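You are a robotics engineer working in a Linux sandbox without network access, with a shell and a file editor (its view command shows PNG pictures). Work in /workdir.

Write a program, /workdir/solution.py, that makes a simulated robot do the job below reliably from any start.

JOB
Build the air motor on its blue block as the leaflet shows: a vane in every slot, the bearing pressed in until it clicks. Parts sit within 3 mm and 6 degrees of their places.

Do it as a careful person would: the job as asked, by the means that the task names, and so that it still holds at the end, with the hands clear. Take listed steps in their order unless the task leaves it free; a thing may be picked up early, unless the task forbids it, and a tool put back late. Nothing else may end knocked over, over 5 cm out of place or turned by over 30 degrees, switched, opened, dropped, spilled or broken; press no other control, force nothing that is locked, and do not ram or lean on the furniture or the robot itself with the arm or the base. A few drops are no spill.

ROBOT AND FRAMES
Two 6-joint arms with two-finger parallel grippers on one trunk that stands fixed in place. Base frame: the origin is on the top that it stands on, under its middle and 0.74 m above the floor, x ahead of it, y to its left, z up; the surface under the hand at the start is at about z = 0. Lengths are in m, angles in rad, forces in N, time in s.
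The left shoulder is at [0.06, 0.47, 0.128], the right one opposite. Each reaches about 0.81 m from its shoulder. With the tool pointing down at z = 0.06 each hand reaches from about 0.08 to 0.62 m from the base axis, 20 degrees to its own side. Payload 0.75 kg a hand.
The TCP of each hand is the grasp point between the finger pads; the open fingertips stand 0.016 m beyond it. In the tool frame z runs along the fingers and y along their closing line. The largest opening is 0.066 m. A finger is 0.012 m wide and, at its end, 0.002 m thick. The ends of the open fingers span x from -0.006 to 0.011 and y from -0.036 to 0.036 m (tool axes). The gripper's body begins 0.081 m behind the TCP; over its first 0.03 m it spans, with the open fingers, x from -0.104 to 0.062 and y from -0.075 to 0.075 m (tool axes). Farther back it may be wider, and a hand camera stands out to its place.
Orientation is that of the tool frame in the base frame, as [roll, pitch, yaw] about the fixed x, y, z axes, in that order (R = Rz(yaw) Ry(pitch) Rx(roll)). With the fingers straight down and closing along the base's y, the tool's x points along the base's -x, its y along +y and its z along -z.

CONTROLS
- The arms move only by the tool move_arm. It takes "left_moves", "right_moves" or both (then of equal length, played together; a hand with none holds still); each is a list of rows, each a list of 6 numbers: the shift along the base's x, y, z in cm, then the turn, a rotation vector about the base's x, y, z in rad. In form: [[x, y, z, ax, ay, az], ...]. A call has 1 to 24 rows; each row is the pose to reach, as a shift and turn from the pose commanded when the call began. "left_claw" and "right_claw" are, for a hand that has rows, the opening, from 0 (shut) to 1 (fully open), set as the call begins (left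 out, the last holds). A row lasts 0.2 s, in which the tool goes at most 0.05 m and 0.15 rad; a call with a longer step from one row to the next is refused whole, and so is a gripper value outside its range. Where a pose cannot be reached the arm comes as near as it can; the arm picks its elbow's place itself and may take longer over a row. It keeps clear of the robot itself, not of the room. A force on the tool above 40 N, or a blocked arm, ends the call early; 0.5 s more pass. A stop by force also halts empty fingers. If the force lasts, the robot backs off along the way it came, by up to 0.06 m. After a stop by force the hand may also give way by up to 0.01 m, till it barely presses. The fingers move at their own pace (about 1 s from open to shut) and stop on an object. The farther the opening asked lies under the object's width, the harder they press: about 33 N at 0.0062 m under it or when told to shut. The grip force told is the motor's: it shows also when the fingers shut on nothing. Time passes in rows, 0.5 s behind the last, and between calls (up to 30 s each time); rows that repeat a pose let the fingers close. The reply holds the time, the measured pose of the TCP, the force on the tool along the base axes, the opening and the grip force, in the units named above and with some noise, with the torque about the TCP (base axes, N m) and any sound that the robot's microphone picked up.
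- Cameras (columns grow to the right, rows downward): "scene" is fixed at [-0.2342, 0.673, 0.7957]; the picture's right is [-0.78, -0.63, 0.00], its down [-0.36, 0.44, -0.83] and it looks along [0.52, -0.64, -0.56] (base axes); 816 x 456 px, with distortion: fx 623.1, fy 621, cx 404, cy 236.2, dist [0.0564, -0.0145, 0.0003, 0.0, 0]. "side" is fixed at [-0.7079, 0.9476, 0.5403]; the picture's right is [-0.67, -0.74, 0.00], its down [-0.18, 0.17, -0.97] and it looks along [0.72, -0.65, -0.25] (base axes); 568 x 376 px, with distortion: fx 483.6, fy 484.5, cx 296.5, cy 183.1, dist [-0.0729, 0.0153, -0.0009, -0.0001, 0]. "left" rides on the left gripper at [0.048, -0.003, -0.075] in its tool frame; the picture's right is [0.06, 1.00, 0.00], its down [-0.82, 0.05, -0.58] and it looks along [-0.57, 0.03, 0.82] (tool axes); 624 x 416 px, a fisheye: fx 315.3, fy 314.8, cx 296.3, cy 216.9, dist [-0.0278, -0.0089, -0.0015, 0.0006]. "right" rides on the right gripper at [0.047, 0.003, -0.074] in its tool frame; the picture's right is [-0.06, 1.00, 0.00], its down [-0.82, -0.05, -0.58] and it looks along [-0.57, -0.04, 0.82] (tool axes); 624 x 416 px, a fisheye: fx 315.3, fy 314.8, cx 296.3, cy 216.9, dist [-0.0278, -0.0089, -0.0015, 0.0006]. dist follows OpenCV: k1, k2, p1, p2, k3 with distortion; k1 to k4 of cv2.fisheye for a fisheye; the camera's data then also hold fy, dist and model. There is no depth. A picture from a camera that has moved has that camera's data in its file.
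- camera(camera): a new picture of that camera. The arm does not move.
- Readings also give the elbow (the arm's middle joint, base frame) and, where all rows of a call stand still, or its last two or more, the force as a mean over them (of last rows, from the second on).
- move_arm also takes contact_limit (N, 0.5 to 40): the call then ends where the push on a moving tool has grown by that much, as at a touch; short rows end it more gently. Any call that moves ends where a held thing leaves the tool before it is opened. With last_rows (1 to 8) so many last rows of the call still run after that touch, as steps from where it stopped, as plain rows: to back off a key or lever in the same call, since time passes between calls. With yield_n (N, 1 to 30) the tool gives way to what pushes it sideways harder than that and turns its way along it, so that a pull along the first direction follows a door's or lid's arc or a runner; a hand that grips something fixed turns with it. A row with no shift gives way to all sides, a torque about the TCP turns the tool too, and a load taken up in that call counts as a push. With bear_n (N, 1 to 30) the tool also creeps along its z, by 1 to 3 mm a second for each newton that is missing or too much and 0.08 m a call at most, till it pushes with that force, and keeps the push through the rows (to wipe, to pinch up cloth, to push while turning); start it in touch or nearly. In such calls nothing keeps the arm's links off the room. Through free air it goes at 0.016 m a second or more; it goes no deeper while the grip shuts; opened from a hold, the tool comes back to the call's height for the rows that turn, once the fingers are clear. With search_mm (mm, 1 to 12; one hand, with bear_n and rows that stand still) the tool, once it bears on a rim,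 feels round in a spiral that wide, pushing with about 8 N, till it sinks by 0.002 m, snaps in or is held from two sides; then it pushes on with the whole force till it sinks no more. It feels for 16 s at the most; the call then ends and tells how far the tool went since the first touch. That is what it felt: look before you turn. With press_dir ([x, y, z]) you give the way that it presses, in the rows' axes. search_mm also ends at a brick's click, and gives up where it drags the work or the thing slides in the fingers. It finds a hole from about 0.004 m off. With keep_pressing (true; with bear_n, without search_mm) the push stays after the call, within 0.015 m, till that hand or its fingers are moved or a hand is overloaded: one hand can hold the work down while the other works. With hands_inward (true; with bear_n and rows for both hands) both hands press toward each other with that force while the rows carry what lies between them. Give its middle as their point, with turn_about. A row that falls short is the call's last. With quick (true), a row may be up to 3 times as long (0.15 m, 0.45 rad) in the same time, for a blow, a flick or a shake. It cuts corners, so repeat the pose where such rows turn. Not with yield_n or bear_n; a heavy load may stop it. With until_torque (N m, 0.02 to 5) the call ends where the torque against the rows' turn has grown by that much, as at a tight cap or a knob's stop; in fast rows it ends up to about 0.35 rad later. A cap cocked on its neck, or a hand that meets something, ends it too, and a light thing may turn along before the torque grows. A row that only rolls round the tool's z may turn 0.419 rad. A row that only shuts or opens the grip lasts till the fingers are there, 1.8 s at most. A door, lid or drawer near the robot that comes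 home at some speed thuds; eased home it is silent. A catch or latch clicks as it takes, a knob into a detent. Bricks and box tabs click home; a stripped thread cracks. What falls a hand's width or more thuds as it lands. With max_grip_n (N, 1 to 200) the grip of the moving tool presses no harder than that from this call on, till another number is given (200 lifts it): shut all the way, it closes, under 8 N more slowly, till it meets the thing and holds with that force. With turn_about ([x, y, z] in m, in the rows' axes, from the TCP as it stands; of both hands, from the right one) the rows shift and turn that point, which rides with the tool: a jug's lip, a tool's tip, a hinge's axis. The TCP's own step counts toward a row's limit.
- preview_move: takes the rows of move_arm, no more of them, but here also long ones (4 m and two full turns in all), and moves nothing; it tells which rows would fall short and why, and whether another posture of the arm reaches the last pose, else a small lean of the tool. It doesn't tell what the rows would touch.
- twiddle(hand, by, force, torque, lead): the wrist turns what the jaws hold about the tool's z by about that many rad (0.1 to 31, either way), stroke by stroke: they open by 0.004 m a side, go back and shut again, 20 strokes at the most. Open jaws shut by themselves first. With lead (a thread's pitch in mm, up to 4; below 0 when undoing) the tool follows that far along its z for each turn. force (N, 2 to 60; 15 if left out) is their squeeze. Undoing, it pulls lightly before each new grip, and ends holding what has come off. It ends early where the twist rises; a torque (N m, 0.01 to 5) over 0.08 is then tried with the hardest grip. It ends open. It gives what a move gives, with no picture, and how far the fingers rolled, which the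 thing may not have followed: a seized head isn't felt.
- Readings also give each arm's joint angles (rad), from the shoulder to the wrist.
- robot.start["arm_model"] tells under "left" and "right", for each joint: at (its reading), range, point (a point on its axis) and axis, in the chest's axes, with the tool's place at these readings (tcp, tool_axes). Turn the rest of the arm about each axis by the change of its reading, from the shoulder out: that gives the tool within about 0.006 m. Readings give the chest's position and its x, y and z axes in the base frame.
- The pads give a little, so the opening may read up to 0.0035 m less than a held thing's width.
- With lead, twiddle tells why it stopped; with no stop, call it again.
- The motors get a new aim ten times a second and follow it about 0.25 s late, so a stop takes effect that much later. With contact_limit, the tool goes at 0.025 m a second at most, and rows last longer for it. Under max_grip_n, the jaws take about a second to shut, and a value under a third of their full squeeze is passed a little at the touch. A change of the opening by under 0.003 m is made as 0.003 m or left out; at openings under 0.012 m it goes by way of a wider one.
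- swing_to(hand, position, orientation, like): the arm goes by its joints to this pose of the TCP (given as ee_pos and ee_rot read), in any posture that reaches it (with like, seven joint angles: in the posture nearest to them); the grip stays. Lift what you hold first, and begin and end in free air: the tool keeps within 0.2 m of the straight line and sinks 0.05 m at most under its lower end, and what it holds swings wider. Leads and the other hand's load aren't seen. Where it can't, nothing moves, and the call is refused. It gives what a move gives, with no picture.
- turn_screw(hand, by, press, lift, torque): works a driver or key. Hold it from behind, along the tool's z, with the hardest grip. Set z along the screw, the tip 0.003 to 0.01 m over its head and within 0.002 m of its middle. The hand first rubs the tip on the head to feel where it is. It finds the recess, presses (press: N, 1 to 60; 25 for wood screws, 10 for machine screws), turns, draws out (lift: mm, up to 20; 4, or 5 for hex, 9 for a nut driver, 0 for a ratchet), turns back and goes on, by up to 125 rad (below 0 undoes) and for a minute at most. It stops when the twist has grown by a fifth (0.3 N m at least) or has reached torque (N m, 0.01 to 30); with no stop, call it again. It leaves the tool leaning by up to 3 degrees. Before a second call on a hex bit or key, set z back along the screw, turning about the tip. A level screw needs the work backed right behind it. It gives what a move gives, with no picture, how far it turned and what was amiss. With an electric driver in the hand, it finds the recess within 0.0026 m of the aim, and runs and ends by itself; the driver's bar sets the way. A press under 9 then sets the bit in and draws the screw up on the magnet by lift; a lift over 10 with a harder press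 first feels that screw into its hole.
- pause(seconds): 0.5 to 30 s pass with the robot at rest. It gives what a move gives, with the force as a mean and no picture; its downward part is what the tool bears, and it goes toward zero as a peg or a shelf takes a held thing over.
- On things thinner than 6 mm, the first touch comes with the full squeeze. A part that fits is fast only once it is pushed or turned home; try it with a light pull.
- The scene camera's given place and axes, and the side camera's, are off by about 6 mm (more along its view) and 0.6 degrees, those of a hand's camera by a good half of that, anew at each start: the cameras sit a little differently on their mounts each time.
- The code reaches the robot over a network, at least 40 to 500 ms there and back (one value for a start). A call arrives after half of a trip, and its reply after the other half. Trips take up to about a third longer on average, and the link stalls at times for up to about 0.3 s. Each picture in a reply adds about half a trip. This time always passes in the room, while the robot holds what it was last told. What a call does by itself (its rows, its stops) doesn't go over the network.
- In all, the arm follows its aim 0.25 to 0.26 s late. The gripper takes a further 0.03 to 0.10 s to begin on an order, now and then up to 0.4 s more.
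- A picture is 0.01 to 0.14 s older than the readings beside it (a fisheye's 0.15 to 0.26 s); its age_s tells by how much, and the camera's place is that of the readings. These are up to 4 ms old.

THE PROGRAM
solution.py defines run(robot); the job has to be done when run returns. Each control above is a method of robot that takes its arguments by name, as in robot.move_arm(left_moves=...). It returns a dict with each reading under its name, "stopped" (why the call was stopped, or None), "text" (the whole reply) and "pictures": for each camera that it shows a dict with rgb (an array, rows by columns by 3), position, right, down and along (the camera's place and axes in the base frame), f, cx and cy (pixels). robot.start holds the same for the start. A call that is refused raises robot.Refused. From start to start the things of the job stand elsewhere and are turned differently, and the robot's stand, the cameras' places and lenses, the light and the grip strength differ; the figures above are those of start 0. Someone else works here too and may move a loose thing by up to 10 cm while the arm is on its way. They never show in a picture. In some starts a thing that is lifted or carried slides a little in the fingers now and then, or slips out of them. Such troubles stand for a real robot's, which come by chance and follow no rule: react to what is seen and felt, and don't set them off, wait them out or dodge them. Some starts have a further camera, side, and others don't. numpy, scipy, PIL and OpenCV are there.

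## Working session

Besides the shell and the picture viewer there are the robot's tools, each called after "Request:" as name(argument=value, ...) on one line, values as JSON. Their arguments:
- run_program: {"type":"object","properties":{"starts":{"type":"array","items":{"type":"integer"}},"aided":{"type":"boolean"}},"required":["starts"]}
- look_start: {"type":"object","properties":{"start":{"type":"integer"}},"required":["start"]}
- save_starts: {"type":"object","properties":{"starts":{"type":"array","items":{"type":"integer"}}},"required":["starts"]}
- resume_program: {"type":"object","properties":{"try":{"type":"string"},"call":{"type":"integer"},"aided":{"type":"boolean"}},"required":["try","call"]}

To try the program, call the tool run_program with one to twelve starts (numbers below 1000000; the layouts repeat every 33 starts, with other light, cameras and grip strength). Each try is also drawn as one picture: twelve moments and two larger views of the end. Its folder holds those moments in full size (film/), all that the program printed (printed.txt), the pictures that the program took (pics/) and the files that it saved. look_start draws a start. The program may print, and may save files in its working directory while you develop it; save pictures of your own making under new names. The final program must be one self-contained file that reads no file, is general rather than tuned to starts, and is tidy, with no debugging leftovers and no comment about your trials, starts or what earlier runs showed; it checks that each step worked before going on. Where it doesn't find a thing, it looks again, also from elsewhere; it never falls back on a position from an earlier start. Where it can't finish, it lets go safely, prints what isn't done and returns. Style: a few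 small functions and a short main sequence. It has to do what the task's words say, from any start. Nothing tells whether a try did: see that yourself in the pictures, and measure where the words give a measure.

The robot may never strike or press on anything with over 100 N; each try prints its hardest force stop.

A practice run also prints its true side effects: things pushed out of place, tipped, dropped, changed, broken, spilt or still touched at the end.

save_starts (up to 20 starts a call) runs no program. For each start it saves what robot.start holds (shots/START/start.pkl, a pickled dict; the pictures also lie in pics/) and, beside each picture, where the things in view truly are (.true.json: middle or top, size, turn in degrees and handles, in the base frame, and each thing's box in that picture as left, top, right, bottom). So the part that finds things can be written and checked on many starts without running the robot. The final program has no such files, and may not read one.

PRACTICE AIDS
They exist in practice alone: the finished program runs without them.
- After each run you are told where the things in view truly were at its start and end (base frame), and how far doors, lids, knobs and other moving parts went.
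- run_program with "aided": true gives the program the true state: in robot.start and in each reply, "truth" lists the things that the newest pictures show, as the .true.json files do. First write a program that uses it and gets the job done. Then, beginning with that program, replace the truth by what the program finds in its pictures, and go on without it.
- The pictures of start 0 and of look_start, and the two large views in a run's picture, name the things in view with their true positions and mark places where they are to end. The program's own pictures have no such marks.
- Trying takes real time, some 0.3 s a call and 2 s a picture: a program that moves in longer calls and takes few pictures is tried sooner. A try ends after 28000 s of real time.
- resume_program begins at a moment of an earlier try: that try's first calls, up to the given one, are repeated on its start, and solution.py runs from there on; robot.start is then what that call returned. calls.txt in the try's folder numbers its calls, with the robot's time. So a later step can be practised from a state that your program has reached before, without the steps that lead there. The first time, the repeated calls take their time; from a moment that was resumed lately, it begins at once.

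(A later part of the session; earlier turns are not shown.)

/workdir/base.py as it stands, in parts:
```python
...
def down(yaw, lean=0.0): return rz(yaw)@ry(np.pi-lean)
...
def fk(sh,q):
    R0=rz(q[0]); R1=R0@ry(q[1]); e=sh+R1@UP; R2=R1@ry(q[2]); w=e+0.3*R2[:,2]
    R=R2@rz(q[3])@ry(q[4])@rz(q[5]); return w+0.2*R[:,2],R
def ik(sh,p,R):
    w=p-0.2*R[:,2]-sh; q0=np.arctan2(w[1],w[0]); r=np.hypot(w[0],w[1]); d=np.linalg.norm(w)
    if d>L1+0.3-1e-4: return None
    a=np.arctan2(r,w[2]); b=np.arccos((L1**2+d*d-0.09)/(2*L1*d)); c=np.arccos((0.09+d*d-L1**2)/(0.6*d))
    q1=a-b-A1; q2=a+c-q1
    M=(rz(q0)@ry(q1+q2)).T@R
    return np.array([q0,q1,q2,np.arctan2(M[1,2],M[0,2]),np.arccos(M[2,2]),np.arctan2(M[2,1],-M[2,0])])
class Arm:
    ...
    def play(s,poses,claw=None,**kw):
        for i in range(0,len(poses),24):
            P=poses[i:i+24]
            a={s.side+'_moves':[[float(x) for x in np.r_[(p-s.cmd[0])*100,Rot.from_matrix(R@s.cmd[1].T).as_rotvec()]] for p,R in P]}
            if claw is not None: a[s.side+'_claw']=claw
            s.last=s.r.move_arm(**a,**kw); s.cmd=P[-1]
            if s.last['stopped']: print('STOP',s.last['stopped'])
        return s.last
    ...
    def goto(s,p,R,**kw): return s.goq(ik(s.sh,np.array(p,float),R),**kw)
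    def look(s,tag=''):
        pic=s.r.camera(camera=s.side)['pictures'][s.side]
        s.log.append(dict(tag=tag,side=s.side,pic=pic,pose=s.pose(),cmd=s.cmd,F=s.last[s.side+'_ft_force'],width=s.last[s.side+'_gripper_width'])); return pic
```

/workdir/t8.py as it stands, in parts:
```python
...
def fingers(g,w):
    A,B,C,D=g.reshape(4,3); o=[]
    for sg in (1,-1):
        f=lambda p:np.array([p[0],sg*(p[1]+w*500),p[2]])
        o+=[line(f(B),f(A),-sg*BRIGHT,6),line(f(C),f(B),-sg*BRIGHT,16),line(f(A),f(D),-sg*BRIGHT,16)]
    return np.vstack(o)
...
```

View /workdir/v/a.png

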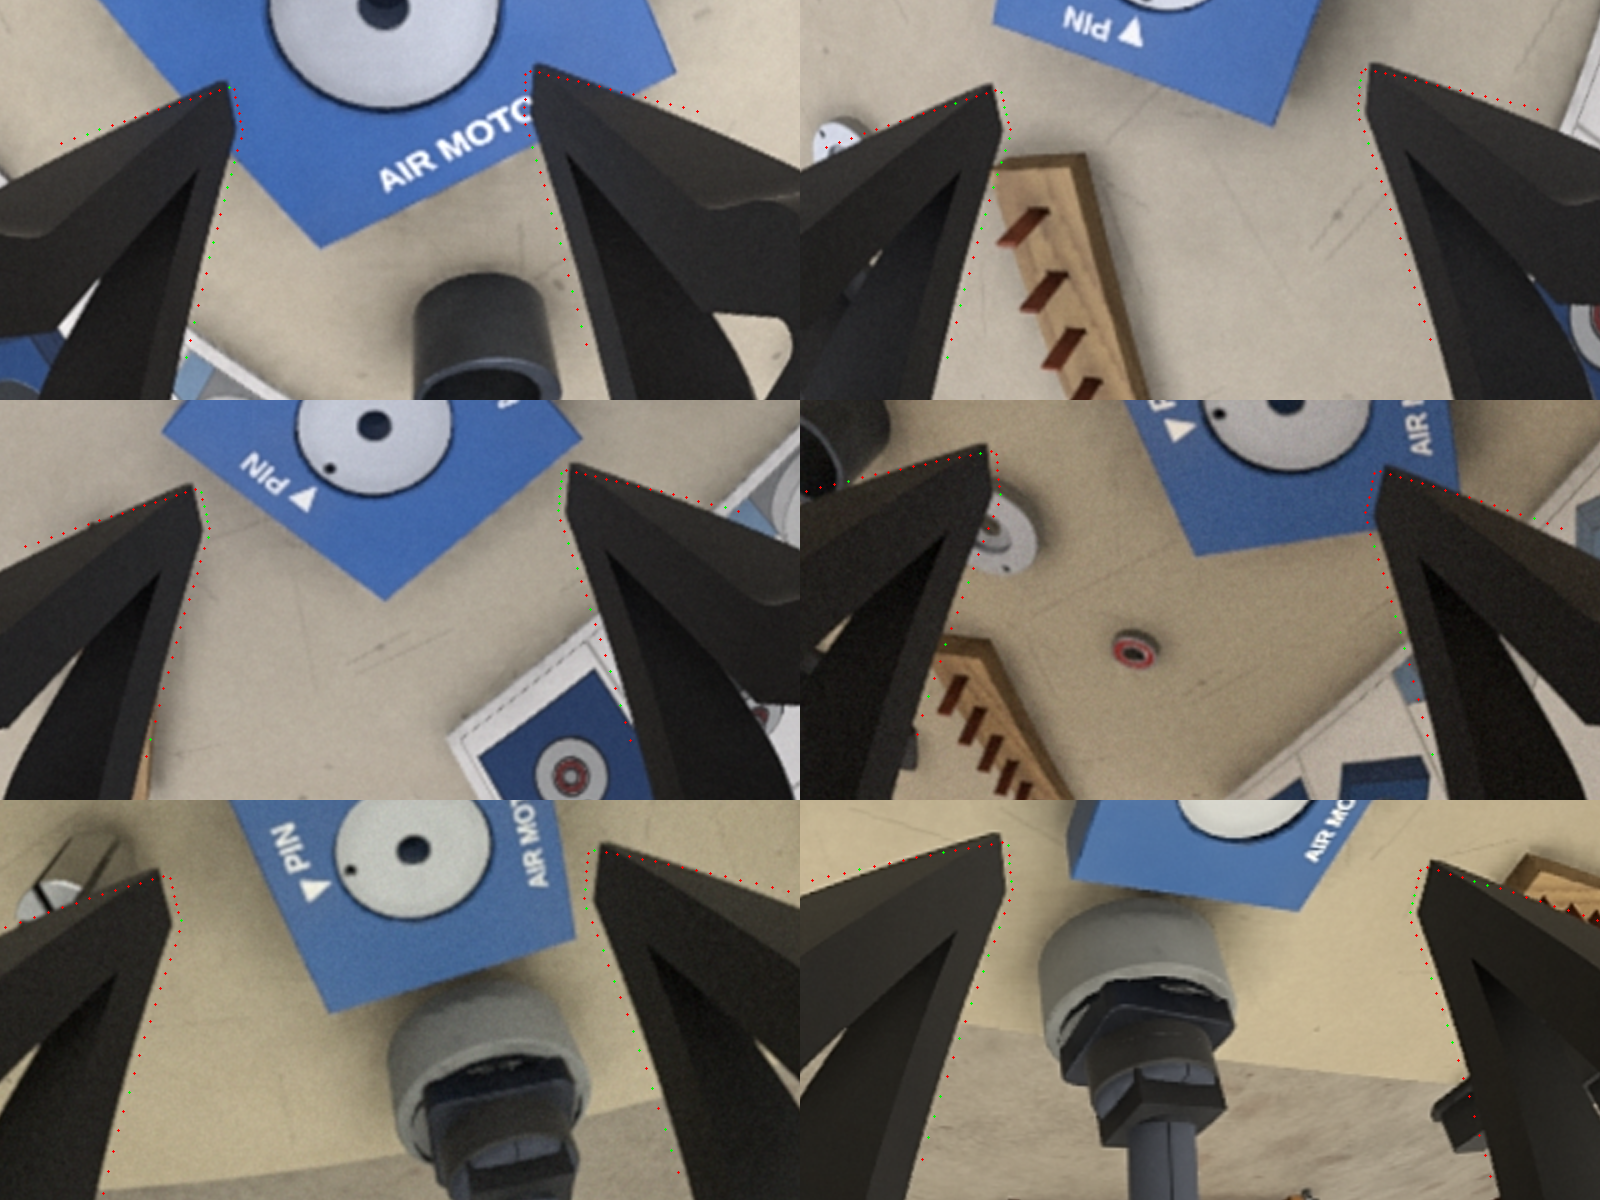

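```bash
cd /workdir; sed -i 's/-sg\*BRIGHT/sg*BRIGHT/g' t8.py; python3 t8.py | tail -19
```

```text
 [ 14.8   15.35 -16.02]]
76 [-0.    0.03 -0.02  0.03 -0.43  0.74] 0.0028428258092167576
76 [ 0.03  0.03 -0.03  0.04 -0.79  1.28] 0.01061911729518974
67 [ 0.06  0.02 -0.02  0.02 -0.96  1.49] 0.013534335182673848
69 [ 0.08  0.02 -0.02 -0.   -1.16  1.79] 0.0035925679116948573
76 [-0.   -0.04  0.05 -0.02 -0.32  0.48] 0.02333128991616174
75 [-0.04 -0.03  0.04 -0.01 -0.12  0.34] 0.020442781630687135
75 [-0.02 -0.34  0.32 -0.31 -0.03 -0.04] 0.12190373767559737
72 [-0.03 -0.3   0.27 -0.28  0.05 -0.08] 0.10382320364152542
73 [-0.16 -0.06  0.08 -0.    1.29 -1.46] 0.0662421732819896
72 [-0.13 -0.04  0.06 -0.01  1.06 -1.15] 0.051431097532467905
73 [ 0.05  0.07  0.3   0.23 -0.26 -0.59] 0.11519315824748938
72 [-0.05  0.08  0.34  0.36  0.5  -1.41] 0.09035790457492925
74 [-0.22 -0.16  0.14 -0.03  0.52  0.47] -0.12383781942360833
67 [-0.23 -0.17  0.14 -0.08  0.54  0.44] -0.11708292594921431
[[  8.56   0.33  16.43]
 [ -1.36  -0.08  15.27]
 [-16.64   4.21 -27.05]
 [ 14.77  15.39 -15.99]]
```

```bash
cd /workdir
cat base.py > solution.py; cat >> solution.py <<'E'
def run(robot):
    A=Arm(robot,'right'); c=[0.304,-0.149]
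    A.goto([c[0],c[1],0.10],down(np.arctan2(c[1]-A.sh[1],c[0]-A.sh[0])),hold=2)
    q=ik(A.sh,*A.cmd); rng=np.random.default_rng(0)
    H=np.array([.003,.015,.01,.003,.005,.005])
    for k in range(2): A.look('first')
    def go(qs,tag): A.play([fk(A.sh,x) for x in qs]); A.look(tag)
    b=np.array([-.015,-.045,-.04,-.02,.03,0])
    for k in range(8): go([q+b,q+b,q+b*.6,q+b*.3,q],'same')
    for k in range(20):
        t=q+rng.normal(size=6)*[.002,0,.002,.003,.003,0]; go([t+b,t+b,t+b*.6,t+b*.3,t],'ramp')
    for k in range(20):
        t=q+rng.normal(size=6)*[.002,0,.002,.003,.003,0]; go([t+b,t+b,t,t],'step')
    for k in range(20):
        t=q+rng.normal(size=6)*[.002,0,.002,.003,.003,0]; go([t+H*(-1)**i*a for i,a in enumerate(np.linspace(3.5,0,14))],'ring')
    b=np.array([0,0,-.045,0,.045,0])
    for k in range(20):
        t=q+rng.normal(size=6)*[0,0,.003,0,.003,0]; go([t+b,t+b,t+b*.6,t+b*.3,t],'elbow')
    pickle.dump(A.log,open('log.pkl','wb'))
E
```

```text
(no output)
```

Request:
run_program(starts=[0], aided=true)

```text
start 0: the program crashed; ended at 78 s after 100 calls; force stops 0; side effects: none; picture: runs/009_start0/film.png
truly, at the start (base frame, m): motor bench block middle [0.304, -0.149, 0.017], turned 176.0 degrees; motor cylinder middle [0.36, -0.007, 0.023], turned 37.0 degrees; dowel pin middle [0.164, 0.082, 0.039], turned -120.0 degrees; motor rotor middle [0.117, -0.018, 0.042], turned -88.0 degrees; rotor vane middle [0.266, -0.291, 0.028], turned 23.0 degrees; rotor vane middle [0.279, -0.324, 0.028], turned 23.0 degrees; rotor vane middle [0.293, -0.357, 0.028], turned 23.0 degrees; rotor vane middle [0.307, -0.391, 0.028], turned 23.0 degrees; rotor vane middle [0.321, -0.424, 0.028], turned 23.0 degrees; rotor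 vane middle [0.335, -0.457, 0.028], turned 23.0 degrees; front end plate middle [0.127, -0.32, 0.006], turned 47.0 degrees; ball bearing middle [0.512, -0.399, 0.004], turned 157.0 degrees; vane holder middle [0.3, -0.374, 0.009], turned -67.0 degrees; fuse stand middle [0.275, 0.74, 0.007], turned 0.0 degrees; air motor leaflet middle [0.565, -0.068, 0.133], turned -88.0 degrees
truly, at the end (base frame, m): motor bench block middle [0.304, -0.149, 0.017], turned 176.0 degrees; motor cylinder middle [0.36, -0.007, 0.023], turned 37.0 degrees; dowel pin middle [0.164, 0.082, 0.039], turned -120.0 degrees; motor rotor middle [0.117, -0.018, 0.042], turned -88.0 degrees; rotor vane middle [0.266, -0.291, 0.028], turned 23.0 degrees; rotor vane middle [0.279, -0.324, 0.028], turned 23.0 degrees; rotor vane middle [0.293, -0.357, 0.028], turned 23.0 degrees; rotor vane middle [0.307, -0.391, 0.028], turned 23.0 degrees; rotor vane middle [0.321, -0.424, 0.028], turned 23.0 degrees; rotor vane middle [0.335, -0.457, 0.028], turned 23.0 degrees; front end plate middle [0.127, -0.32, 0.006], turned 47.0 degrees; ball bearing middle [0.512, -0.399, 0.004], turned 157.0 degrees; vane holder middle [0.3, -0.374, 0.009], turned -67.0 degrees; air motor leaflet middle [0.565, -0.068, 0.133], turned -88.0 degrees; rotor holder middle [0.183, 0.115, 0.01], turned -120.0 degrees; fuse stand middle [0.275, 0.74, 0.007], turned 0.0 degrees
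Traceback (most recent call last):
  File "solution.py", line 57, in run
    t=q+rng.normal(size=6)*[.002,0,.002,.003,.003,0]; go([t+H*(-1)**i*a for i,a in enumerate(np.linspace(3.5,0,14))],'ring')
                                                      ~~^^^^^^^^^^^^^^^^^^^^^^^^^^^^^^^^^^^^^^^^^^^^^^^^^^^^^^^^^^^^^^^^^^^^
  File "solution.py", line 49, in go
    def go(qs,tag): A.play([fk(A.sh,x) for x in qs]); A.look(tag)
                    ~~~~~~^^^^^^^^^^^^^^^^^^^^^^^^^^
  File "solution.py", line 29, in play
    s.last=s.r.move_arm(**a,**kw); s.cmd=P[-1]
           ~~~~~~~~~~~~^^^^^^^^^^
Refused: row 2 steps farther than a row can; nothing moved
```

```bash
cd /workdir; ls -la; cat core.py
```

```text
total 336
drwxr-xr-x  7 agent agent   4096 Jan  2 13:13 .
drwxr-xr-x 22 root  root    4096 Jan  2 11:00 ..
-rw-r--r--  1 agent agent   2418 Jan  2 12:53 base.py
-rw-r--r--  1 agent agent  16239 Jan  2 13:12 cal.pkl
-rw-r--r--  1 agent agent   9047 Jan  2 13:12 core.py
-rw-r--r--  1 agent agent    560 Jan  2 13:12 dbg.py
-rw-r--r--  1 agent agent 212902 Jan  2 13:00 fits.pkl
-rw-r--r--  1 agent agent   1127 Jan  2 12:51 kin.py
-rw-r--r--  1 agent agent    939 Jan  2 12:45 lay.py
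-rw-r--r--  1 agent agent    678 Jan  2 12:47 mont.py
drwxr-xr-x  2 agent agent   4096 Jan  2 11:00 pics
-rw-r--r--  1 agent agent   1015 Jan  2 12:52 plot.py
drwxr-xr-x 11 agent agent   4096 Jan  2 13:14 runs
drwxr-xr-x 42 agent agent   4096 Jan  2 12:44 shots
-rw-r--r--  1 agent agent   3441 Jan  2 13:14 solution.py
drwxr-xr-x  3 agent agent   4096 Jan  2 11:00 start0
-rw-r--r--  1 agent agent   1438 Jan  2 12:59 t1.py
-rw-r--r--  1 agent agent   1164 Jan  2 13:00 t2.py
-rw-r--r--  1 agent agent   2871 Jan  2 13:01 t3.py
-rw-r--r--  1 agent agent   1252 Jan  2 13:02 t4.py
-rw-r--r--  1 agent agent   1492 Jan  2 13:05 t5.py
-rw-r--r--  1 agent agent   1889 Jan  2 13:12 t6.py
-rw-r--r--  1 agent agent   2987 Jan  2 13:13 t7.py
-rw-r--r--  1 agent agent   2005 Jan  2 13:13 t8.py
drwxr-xr-x  2 agent agent   4096 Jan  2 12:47 v
-rw-r--r--  1 agent agent   4188 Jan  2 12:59 vis.py
import pickle
import cv2
import numpy as np
from scipy.linalg import block_diag
from scipy.spatial.transform import Rotation

MM = 1e-3
TURN = 2 * np.pi


# ---------------------------------------------------------------- poses

def pose(shift=(0, 0, 0), turn=(0, 0, 0)):
    """Homogeneous matrix from a shift and a rotation vector."""
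    T = np.eye(4)
    T[:3, :3] = cv2.Rodrigues(np.array(turn, float))[0]
    T[:3, 3] = shift
    return T


def flat(x, y, yaw, z=0.0):
    return pose((x, y, z), (0, 0, yaw))


def inverse(T):
    U = np.eye(4)
    U[:3, :3] = T[:3, :3].T
    U[:3, 3] = -T[:3, 3] @ T[:3, :3]
    return U


def apply(T, points):
    return np.asarray(points, float) @ T[:3, :3].T + T[:3, 3]


def turn_of(T):
    return Rotation.from_matrix(T[:3, :3]).as_rotvec()


def yaw_of(T):
    return np.arctan2(T[1, 0], T[0, 0])


def tilt_of(T):
    return np.arccos(np.clip(T[2, 2], -1, 1))


def wrap(angle, period=TURN):
    return (angle + period / 2) % period - period / 2


def pointing_down(yaw, lean=0.0):
    """Tool orientation whose camera looks towards yaw; the fingers lean that way by lean."""
    return pose(turn=(0, 0, yaw)) @ pose(turn=(0, np.pi - lean, 0))


# ---------------------------------------------------------------- arm geometry

UPPER_ARM, FOREARM, HAND = np.array([0.06, 0, 0.3]), 0.3, 0.2
LOWEST = np.array([-3.0, -1.75, 0.1, -2.9, 0.25, -2.92])
HIGHEST = np.array([3.0, 1.19, 3.0, 2.9, 2.14, 2.92])


def links(shoulder, q):
    """Frames at the shoulder, elbow, wrist and TCP."""
    upper = pose(shoulder, (0, 0, q[0])) @ pose(turn=(0, q[1], 0))
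    fore = upper @ pose(UPPER_ARM, (0, q[2], 0))
    wrist = fore @ pose((0, 0, FOREARM), (0, 0, q[3])) @ pose(turn=(0, q[4], 0))
    return upper, fore, wrist, wrist @ pose((0, 0, HAND), (0, 0, q[5]))


def joints_for(shoulder, T):
    """Joint angles (elbow up) for a TCP pose; NaN where it is out of reach."""
    w = T[:3, 3] - HAND * T[:3, 2] - shoulder
    d, upper = np.linalg.norm(w), np.linalg.norm(UPPER_ARM)
    if not 0.02 < d < upper + FOREARM:
        return np.full(6, np.nan)
    waist, slope = np.arctan2(w[1], w[0]), np.arctan2(np.hypot(w[0], w[1]), w[2])
    lift = slope - np.arccos((upper ** 2 + d * d - FOREARM ** 2) / (2 * upper * d)) - np.arctan2(*UPPER_ARM[::2])
    fore = slope + np.arccos((FOREARM ** 2 + d * d - upper ** 2) / (2 * FOREARM * d))
    M = (pose(turn=(0, 0, waist)) @ pose(turn=(0, fore, 0))).T @ T
    return np.array([waist, lift, fore - lift, np.arctan2(M[1, 2], M[0, 2]),
                     np.arccos(np.clip(M[2, 2], -1, 1)), np.arctan2(M[2, 1], -M[2, 0])])


def read_pose(reply, side):
    T = pose(reply[side + '_ee_pos'])
    T[:3, :3] = Rotation.from_euler('xyz', reply[side + '_ee_rot']).as_matrix()
    return T


# ---------------------------------------------------------------- pictures

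class Picture:
    def __init__(self, data):
        self.rgb = np.asarray(data['rgb']).astype(np.float32)
        self.eye = pose(data['position'])
        self.eye[:3, :3] = Rotation.from_matrix(np.array([data[k] for k in ('right', 'down', 'along')]).T).as_matrix()
        self.focal = np.array([data['f'], data.get('fy', data['f'])])
        self.middle = np.array([data['cx'], data['cy']])
        self.dist = np.append(data.get('dist', []), np.zeros(5))
        self.fisheye = data.get('model') == 'fisheye'
        self.mask = np.zeros(self.rgb.shape[:2], np.float32)
        self.mask[3:-3, 3:-3] = 1
        if self.fisheye:
            v, u = np.indices(self.mask.shape)
            self.mask[np.hypot(u - self.middle[0], v - self.middle[1]) > self.focal[0]] = 0

    def pixels(self, X):
        """Pixels of points given in the camera's frame."""
        k = self.dist
        if self.fisheye:
            r = np.hypot(X[..., 0], X[..., 1]) + 1e-12
            t = np.arctan2(r, X[..., 2])
            gain = t * np.polyval([k[3], k[2], k[1], k[0], 1], t * t) / r
            return X[..., :2] * gain[..., None] * self.focal + self.middle
        xy = np.clip(X[..., :2] / np.maximum(X[..., 2:], 1e-3), -1.2, 1.2)
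        gain = np.polyval([k[4], k[1], k[0], 1], np.sum(xy * xy, -1))
        return xy * gain[..., None] * self.focal + self.middle

    def sample(self, image, uv):
        uv = uv.astype(np.float32)
        return cv2.remap(image, uv[..., 0], uv[..., 1], cv2.INTER_LINEAR, borderMode=cv2.BORDER_CONSTANT)

    def normals(self, X, tangents):
        uv = self.pixels(X)
        t = self.pixels(X + 1e-4 * tangents) - uv
        t /= np.linalg.norm(t, axis=-1, keepdims=True) + 1e-12
        return uv, t[..., ::-1] * [-1, 1]

    def edges(self, X, tangents, colours, reach):
        """The strongest fitting edge within reach pixels across each outline point."""
        uv, normal = self.normals(X, tangents)
        steps = np.arange(-reach - 2.5, reach + 2.51, 0.5)
        grid = uv[:, None] + steps[:, None] * normal[:, None]
        profile = sum(self.sample(self.rgb, grid + k * normal[:, None, ::-1] * [1, -1]) for k in (-1, 0, 1)) / 3
        kernel = np.arange(-2, 2.1, 0.5)
        kernel = -kernel * np.exp(-kernel ** 2)
        fall = np.lib.stride_tricks.sliding_window_view(profile, 9, axis=1) @ (2 * kernel / np.abs(kernel).sum())
        strength, steps = contrast(fall, colours[:, None]), steps[4:-4]
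        a, b, c = strength[:, :-2], strength[:, 1:-1], strength[:, 2:]
        peaks = np.sqrt(np.maximum(b - 3, 0)) * (b >= a) * (b > c) * np.exp(-0.5 * (steps[1:-1] / reach) ** 2)
        best = np.arange(len(uv)), np.argmax(peaks, 1)
        a, b, c = a[best], b[best], c[best]
        offset = steps[best[1] + 1] + 0.25 * np.clip((a - c) / np.minimum(a - 2 * b + c, -1e-6), -1, 1)
        seen = self.sample(self.mask, uv[None])[0] > 0.99
        return uv + offset[:, None] * normal, normal, seen, seen & (peaks[best] > 0)


def contrast(fall, colours):
    """How far a colour falls: along the given weights, or in any way where these are zero."""
    grey = fall.mean(-1)
    anyway = np.sqrt(grey ** 2 + 2 * np.sum((fall - grey[..., None]) ** 2, -1))
    return np.where(np.any(colours != 0, -1), np.sum(fall * colours, -1), anyway)


def adjust(picture, curves, mean, cov, reaches):
    """Gaussian update of the parameters of curves(x) -> (points, tangents, colours, visible), by the picture's edges."""
    root = np.linalg.cholesky(cov)
    z = np.zeros(len(mean))
    for reach in reaches:
        points, tangents, colours, visible = curves(mean + root @ z, True)
        found, normal, seen, ok = picture.edges(points, tangents, colours, reach)
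        seen, ok = seen & visible, ok & visible

        def misses(y):
            return np.sum((picture.pixels(curves(mean + root @ y, False)[0]) - found) * normal, 1)

        before = misses(z)
        J = np.stack([(misses(z + d) - before) / 1e-3 for d in 1e-3 * np.eye(len(z))], 1)
        step = np.zeros(len(z))
        for scale in reach / np.array([2, 3, 4, 5, 5]):
            weight = ok / (1 + ((before + J @ step) / scale) ** 2) ** 2 / scale ** 2
            H = (J.T * weight) @ J + np.eye(len(z))
            step = -np.linalg.solve(H, (J.T * weight) @ before + z)
        z = z + step
    adjust.last = found, normal, ok, misses(z), seen
    return mean + root @ z, root @ np.linalg.inv(H) @ root.T, seen, ok & (np.abs(misses(z)) < 0.8)


# ---------------------------------------------------------------- outlines

ANY, BRIGHT, BLUE = np.zeros(3), np.ones(3) / 3, np.array([-1.0, 0, 1])


def curve(points, tangents, colour):
    """Outline rows: point, tangent, and the colour that falls from the tangent's left to its right."""
    return np.hstack([points, np.broadcast_to(tangents, points.shape), np.broadcast_to(colour, points.shape)])


def arc(middle, radius, colour, n, start=0.0, end=TURN):
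    a = start + (end - start) * (np.arange(n) + 0.5) / n
    out = np.stack([np.cos(a), np.sin(a), 0 * a], 1)
    return curve((np.array(middle) + radius * out) * MM, np.cross([0, 0, 1], out), colour)


def line(a, b, colour, n):
    a, b = np.array(a, float), np.array(b, float)
    return curve((a + (b - a) * (np.arange(n)[:, None] + 0.5) / n) * MM, (b - a) / np.linalg.norm(b - a), colour)


def oblong(x, y, z, colour, spacing):
    corners = np.array([(x, -y, z), (x, y, z), (-x, y, z), (-x, -y, z), (x, -y, z)])
    return np.vstack([line(a, b, colour, max(1, int(np.linalg.norm(b - a) / spacing)))
                      for a, b in zip(corners, corners[1:])])


def flanks(eye, radius, low, high, colour, n):
    """The two lines along which an eye sees the side of an upright round bar end."""
    towards = np.arctan2(eye[1], eye[0])
    half = np.arccos(min(radius * MM / (np.hypot(eye[0], eye[1]) + 1e-9), 1))
    (x0, y0), (x1, y1) = [radius * np.array([np.cos(a), np.sin(a)]) for a in (towards + half, towards - half)]
    return np.vstack([line((x0, y0, low), (x0, y0, high), colour, n), line((x1, y1, high), (x1, y1, low), colour, n)])


def placed(T, outline):
    return np.hstack([apply(T, outline[:, :3]), outline[:, 3:6] @ T[:3, :3].T, outline[:, 6:]])
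```

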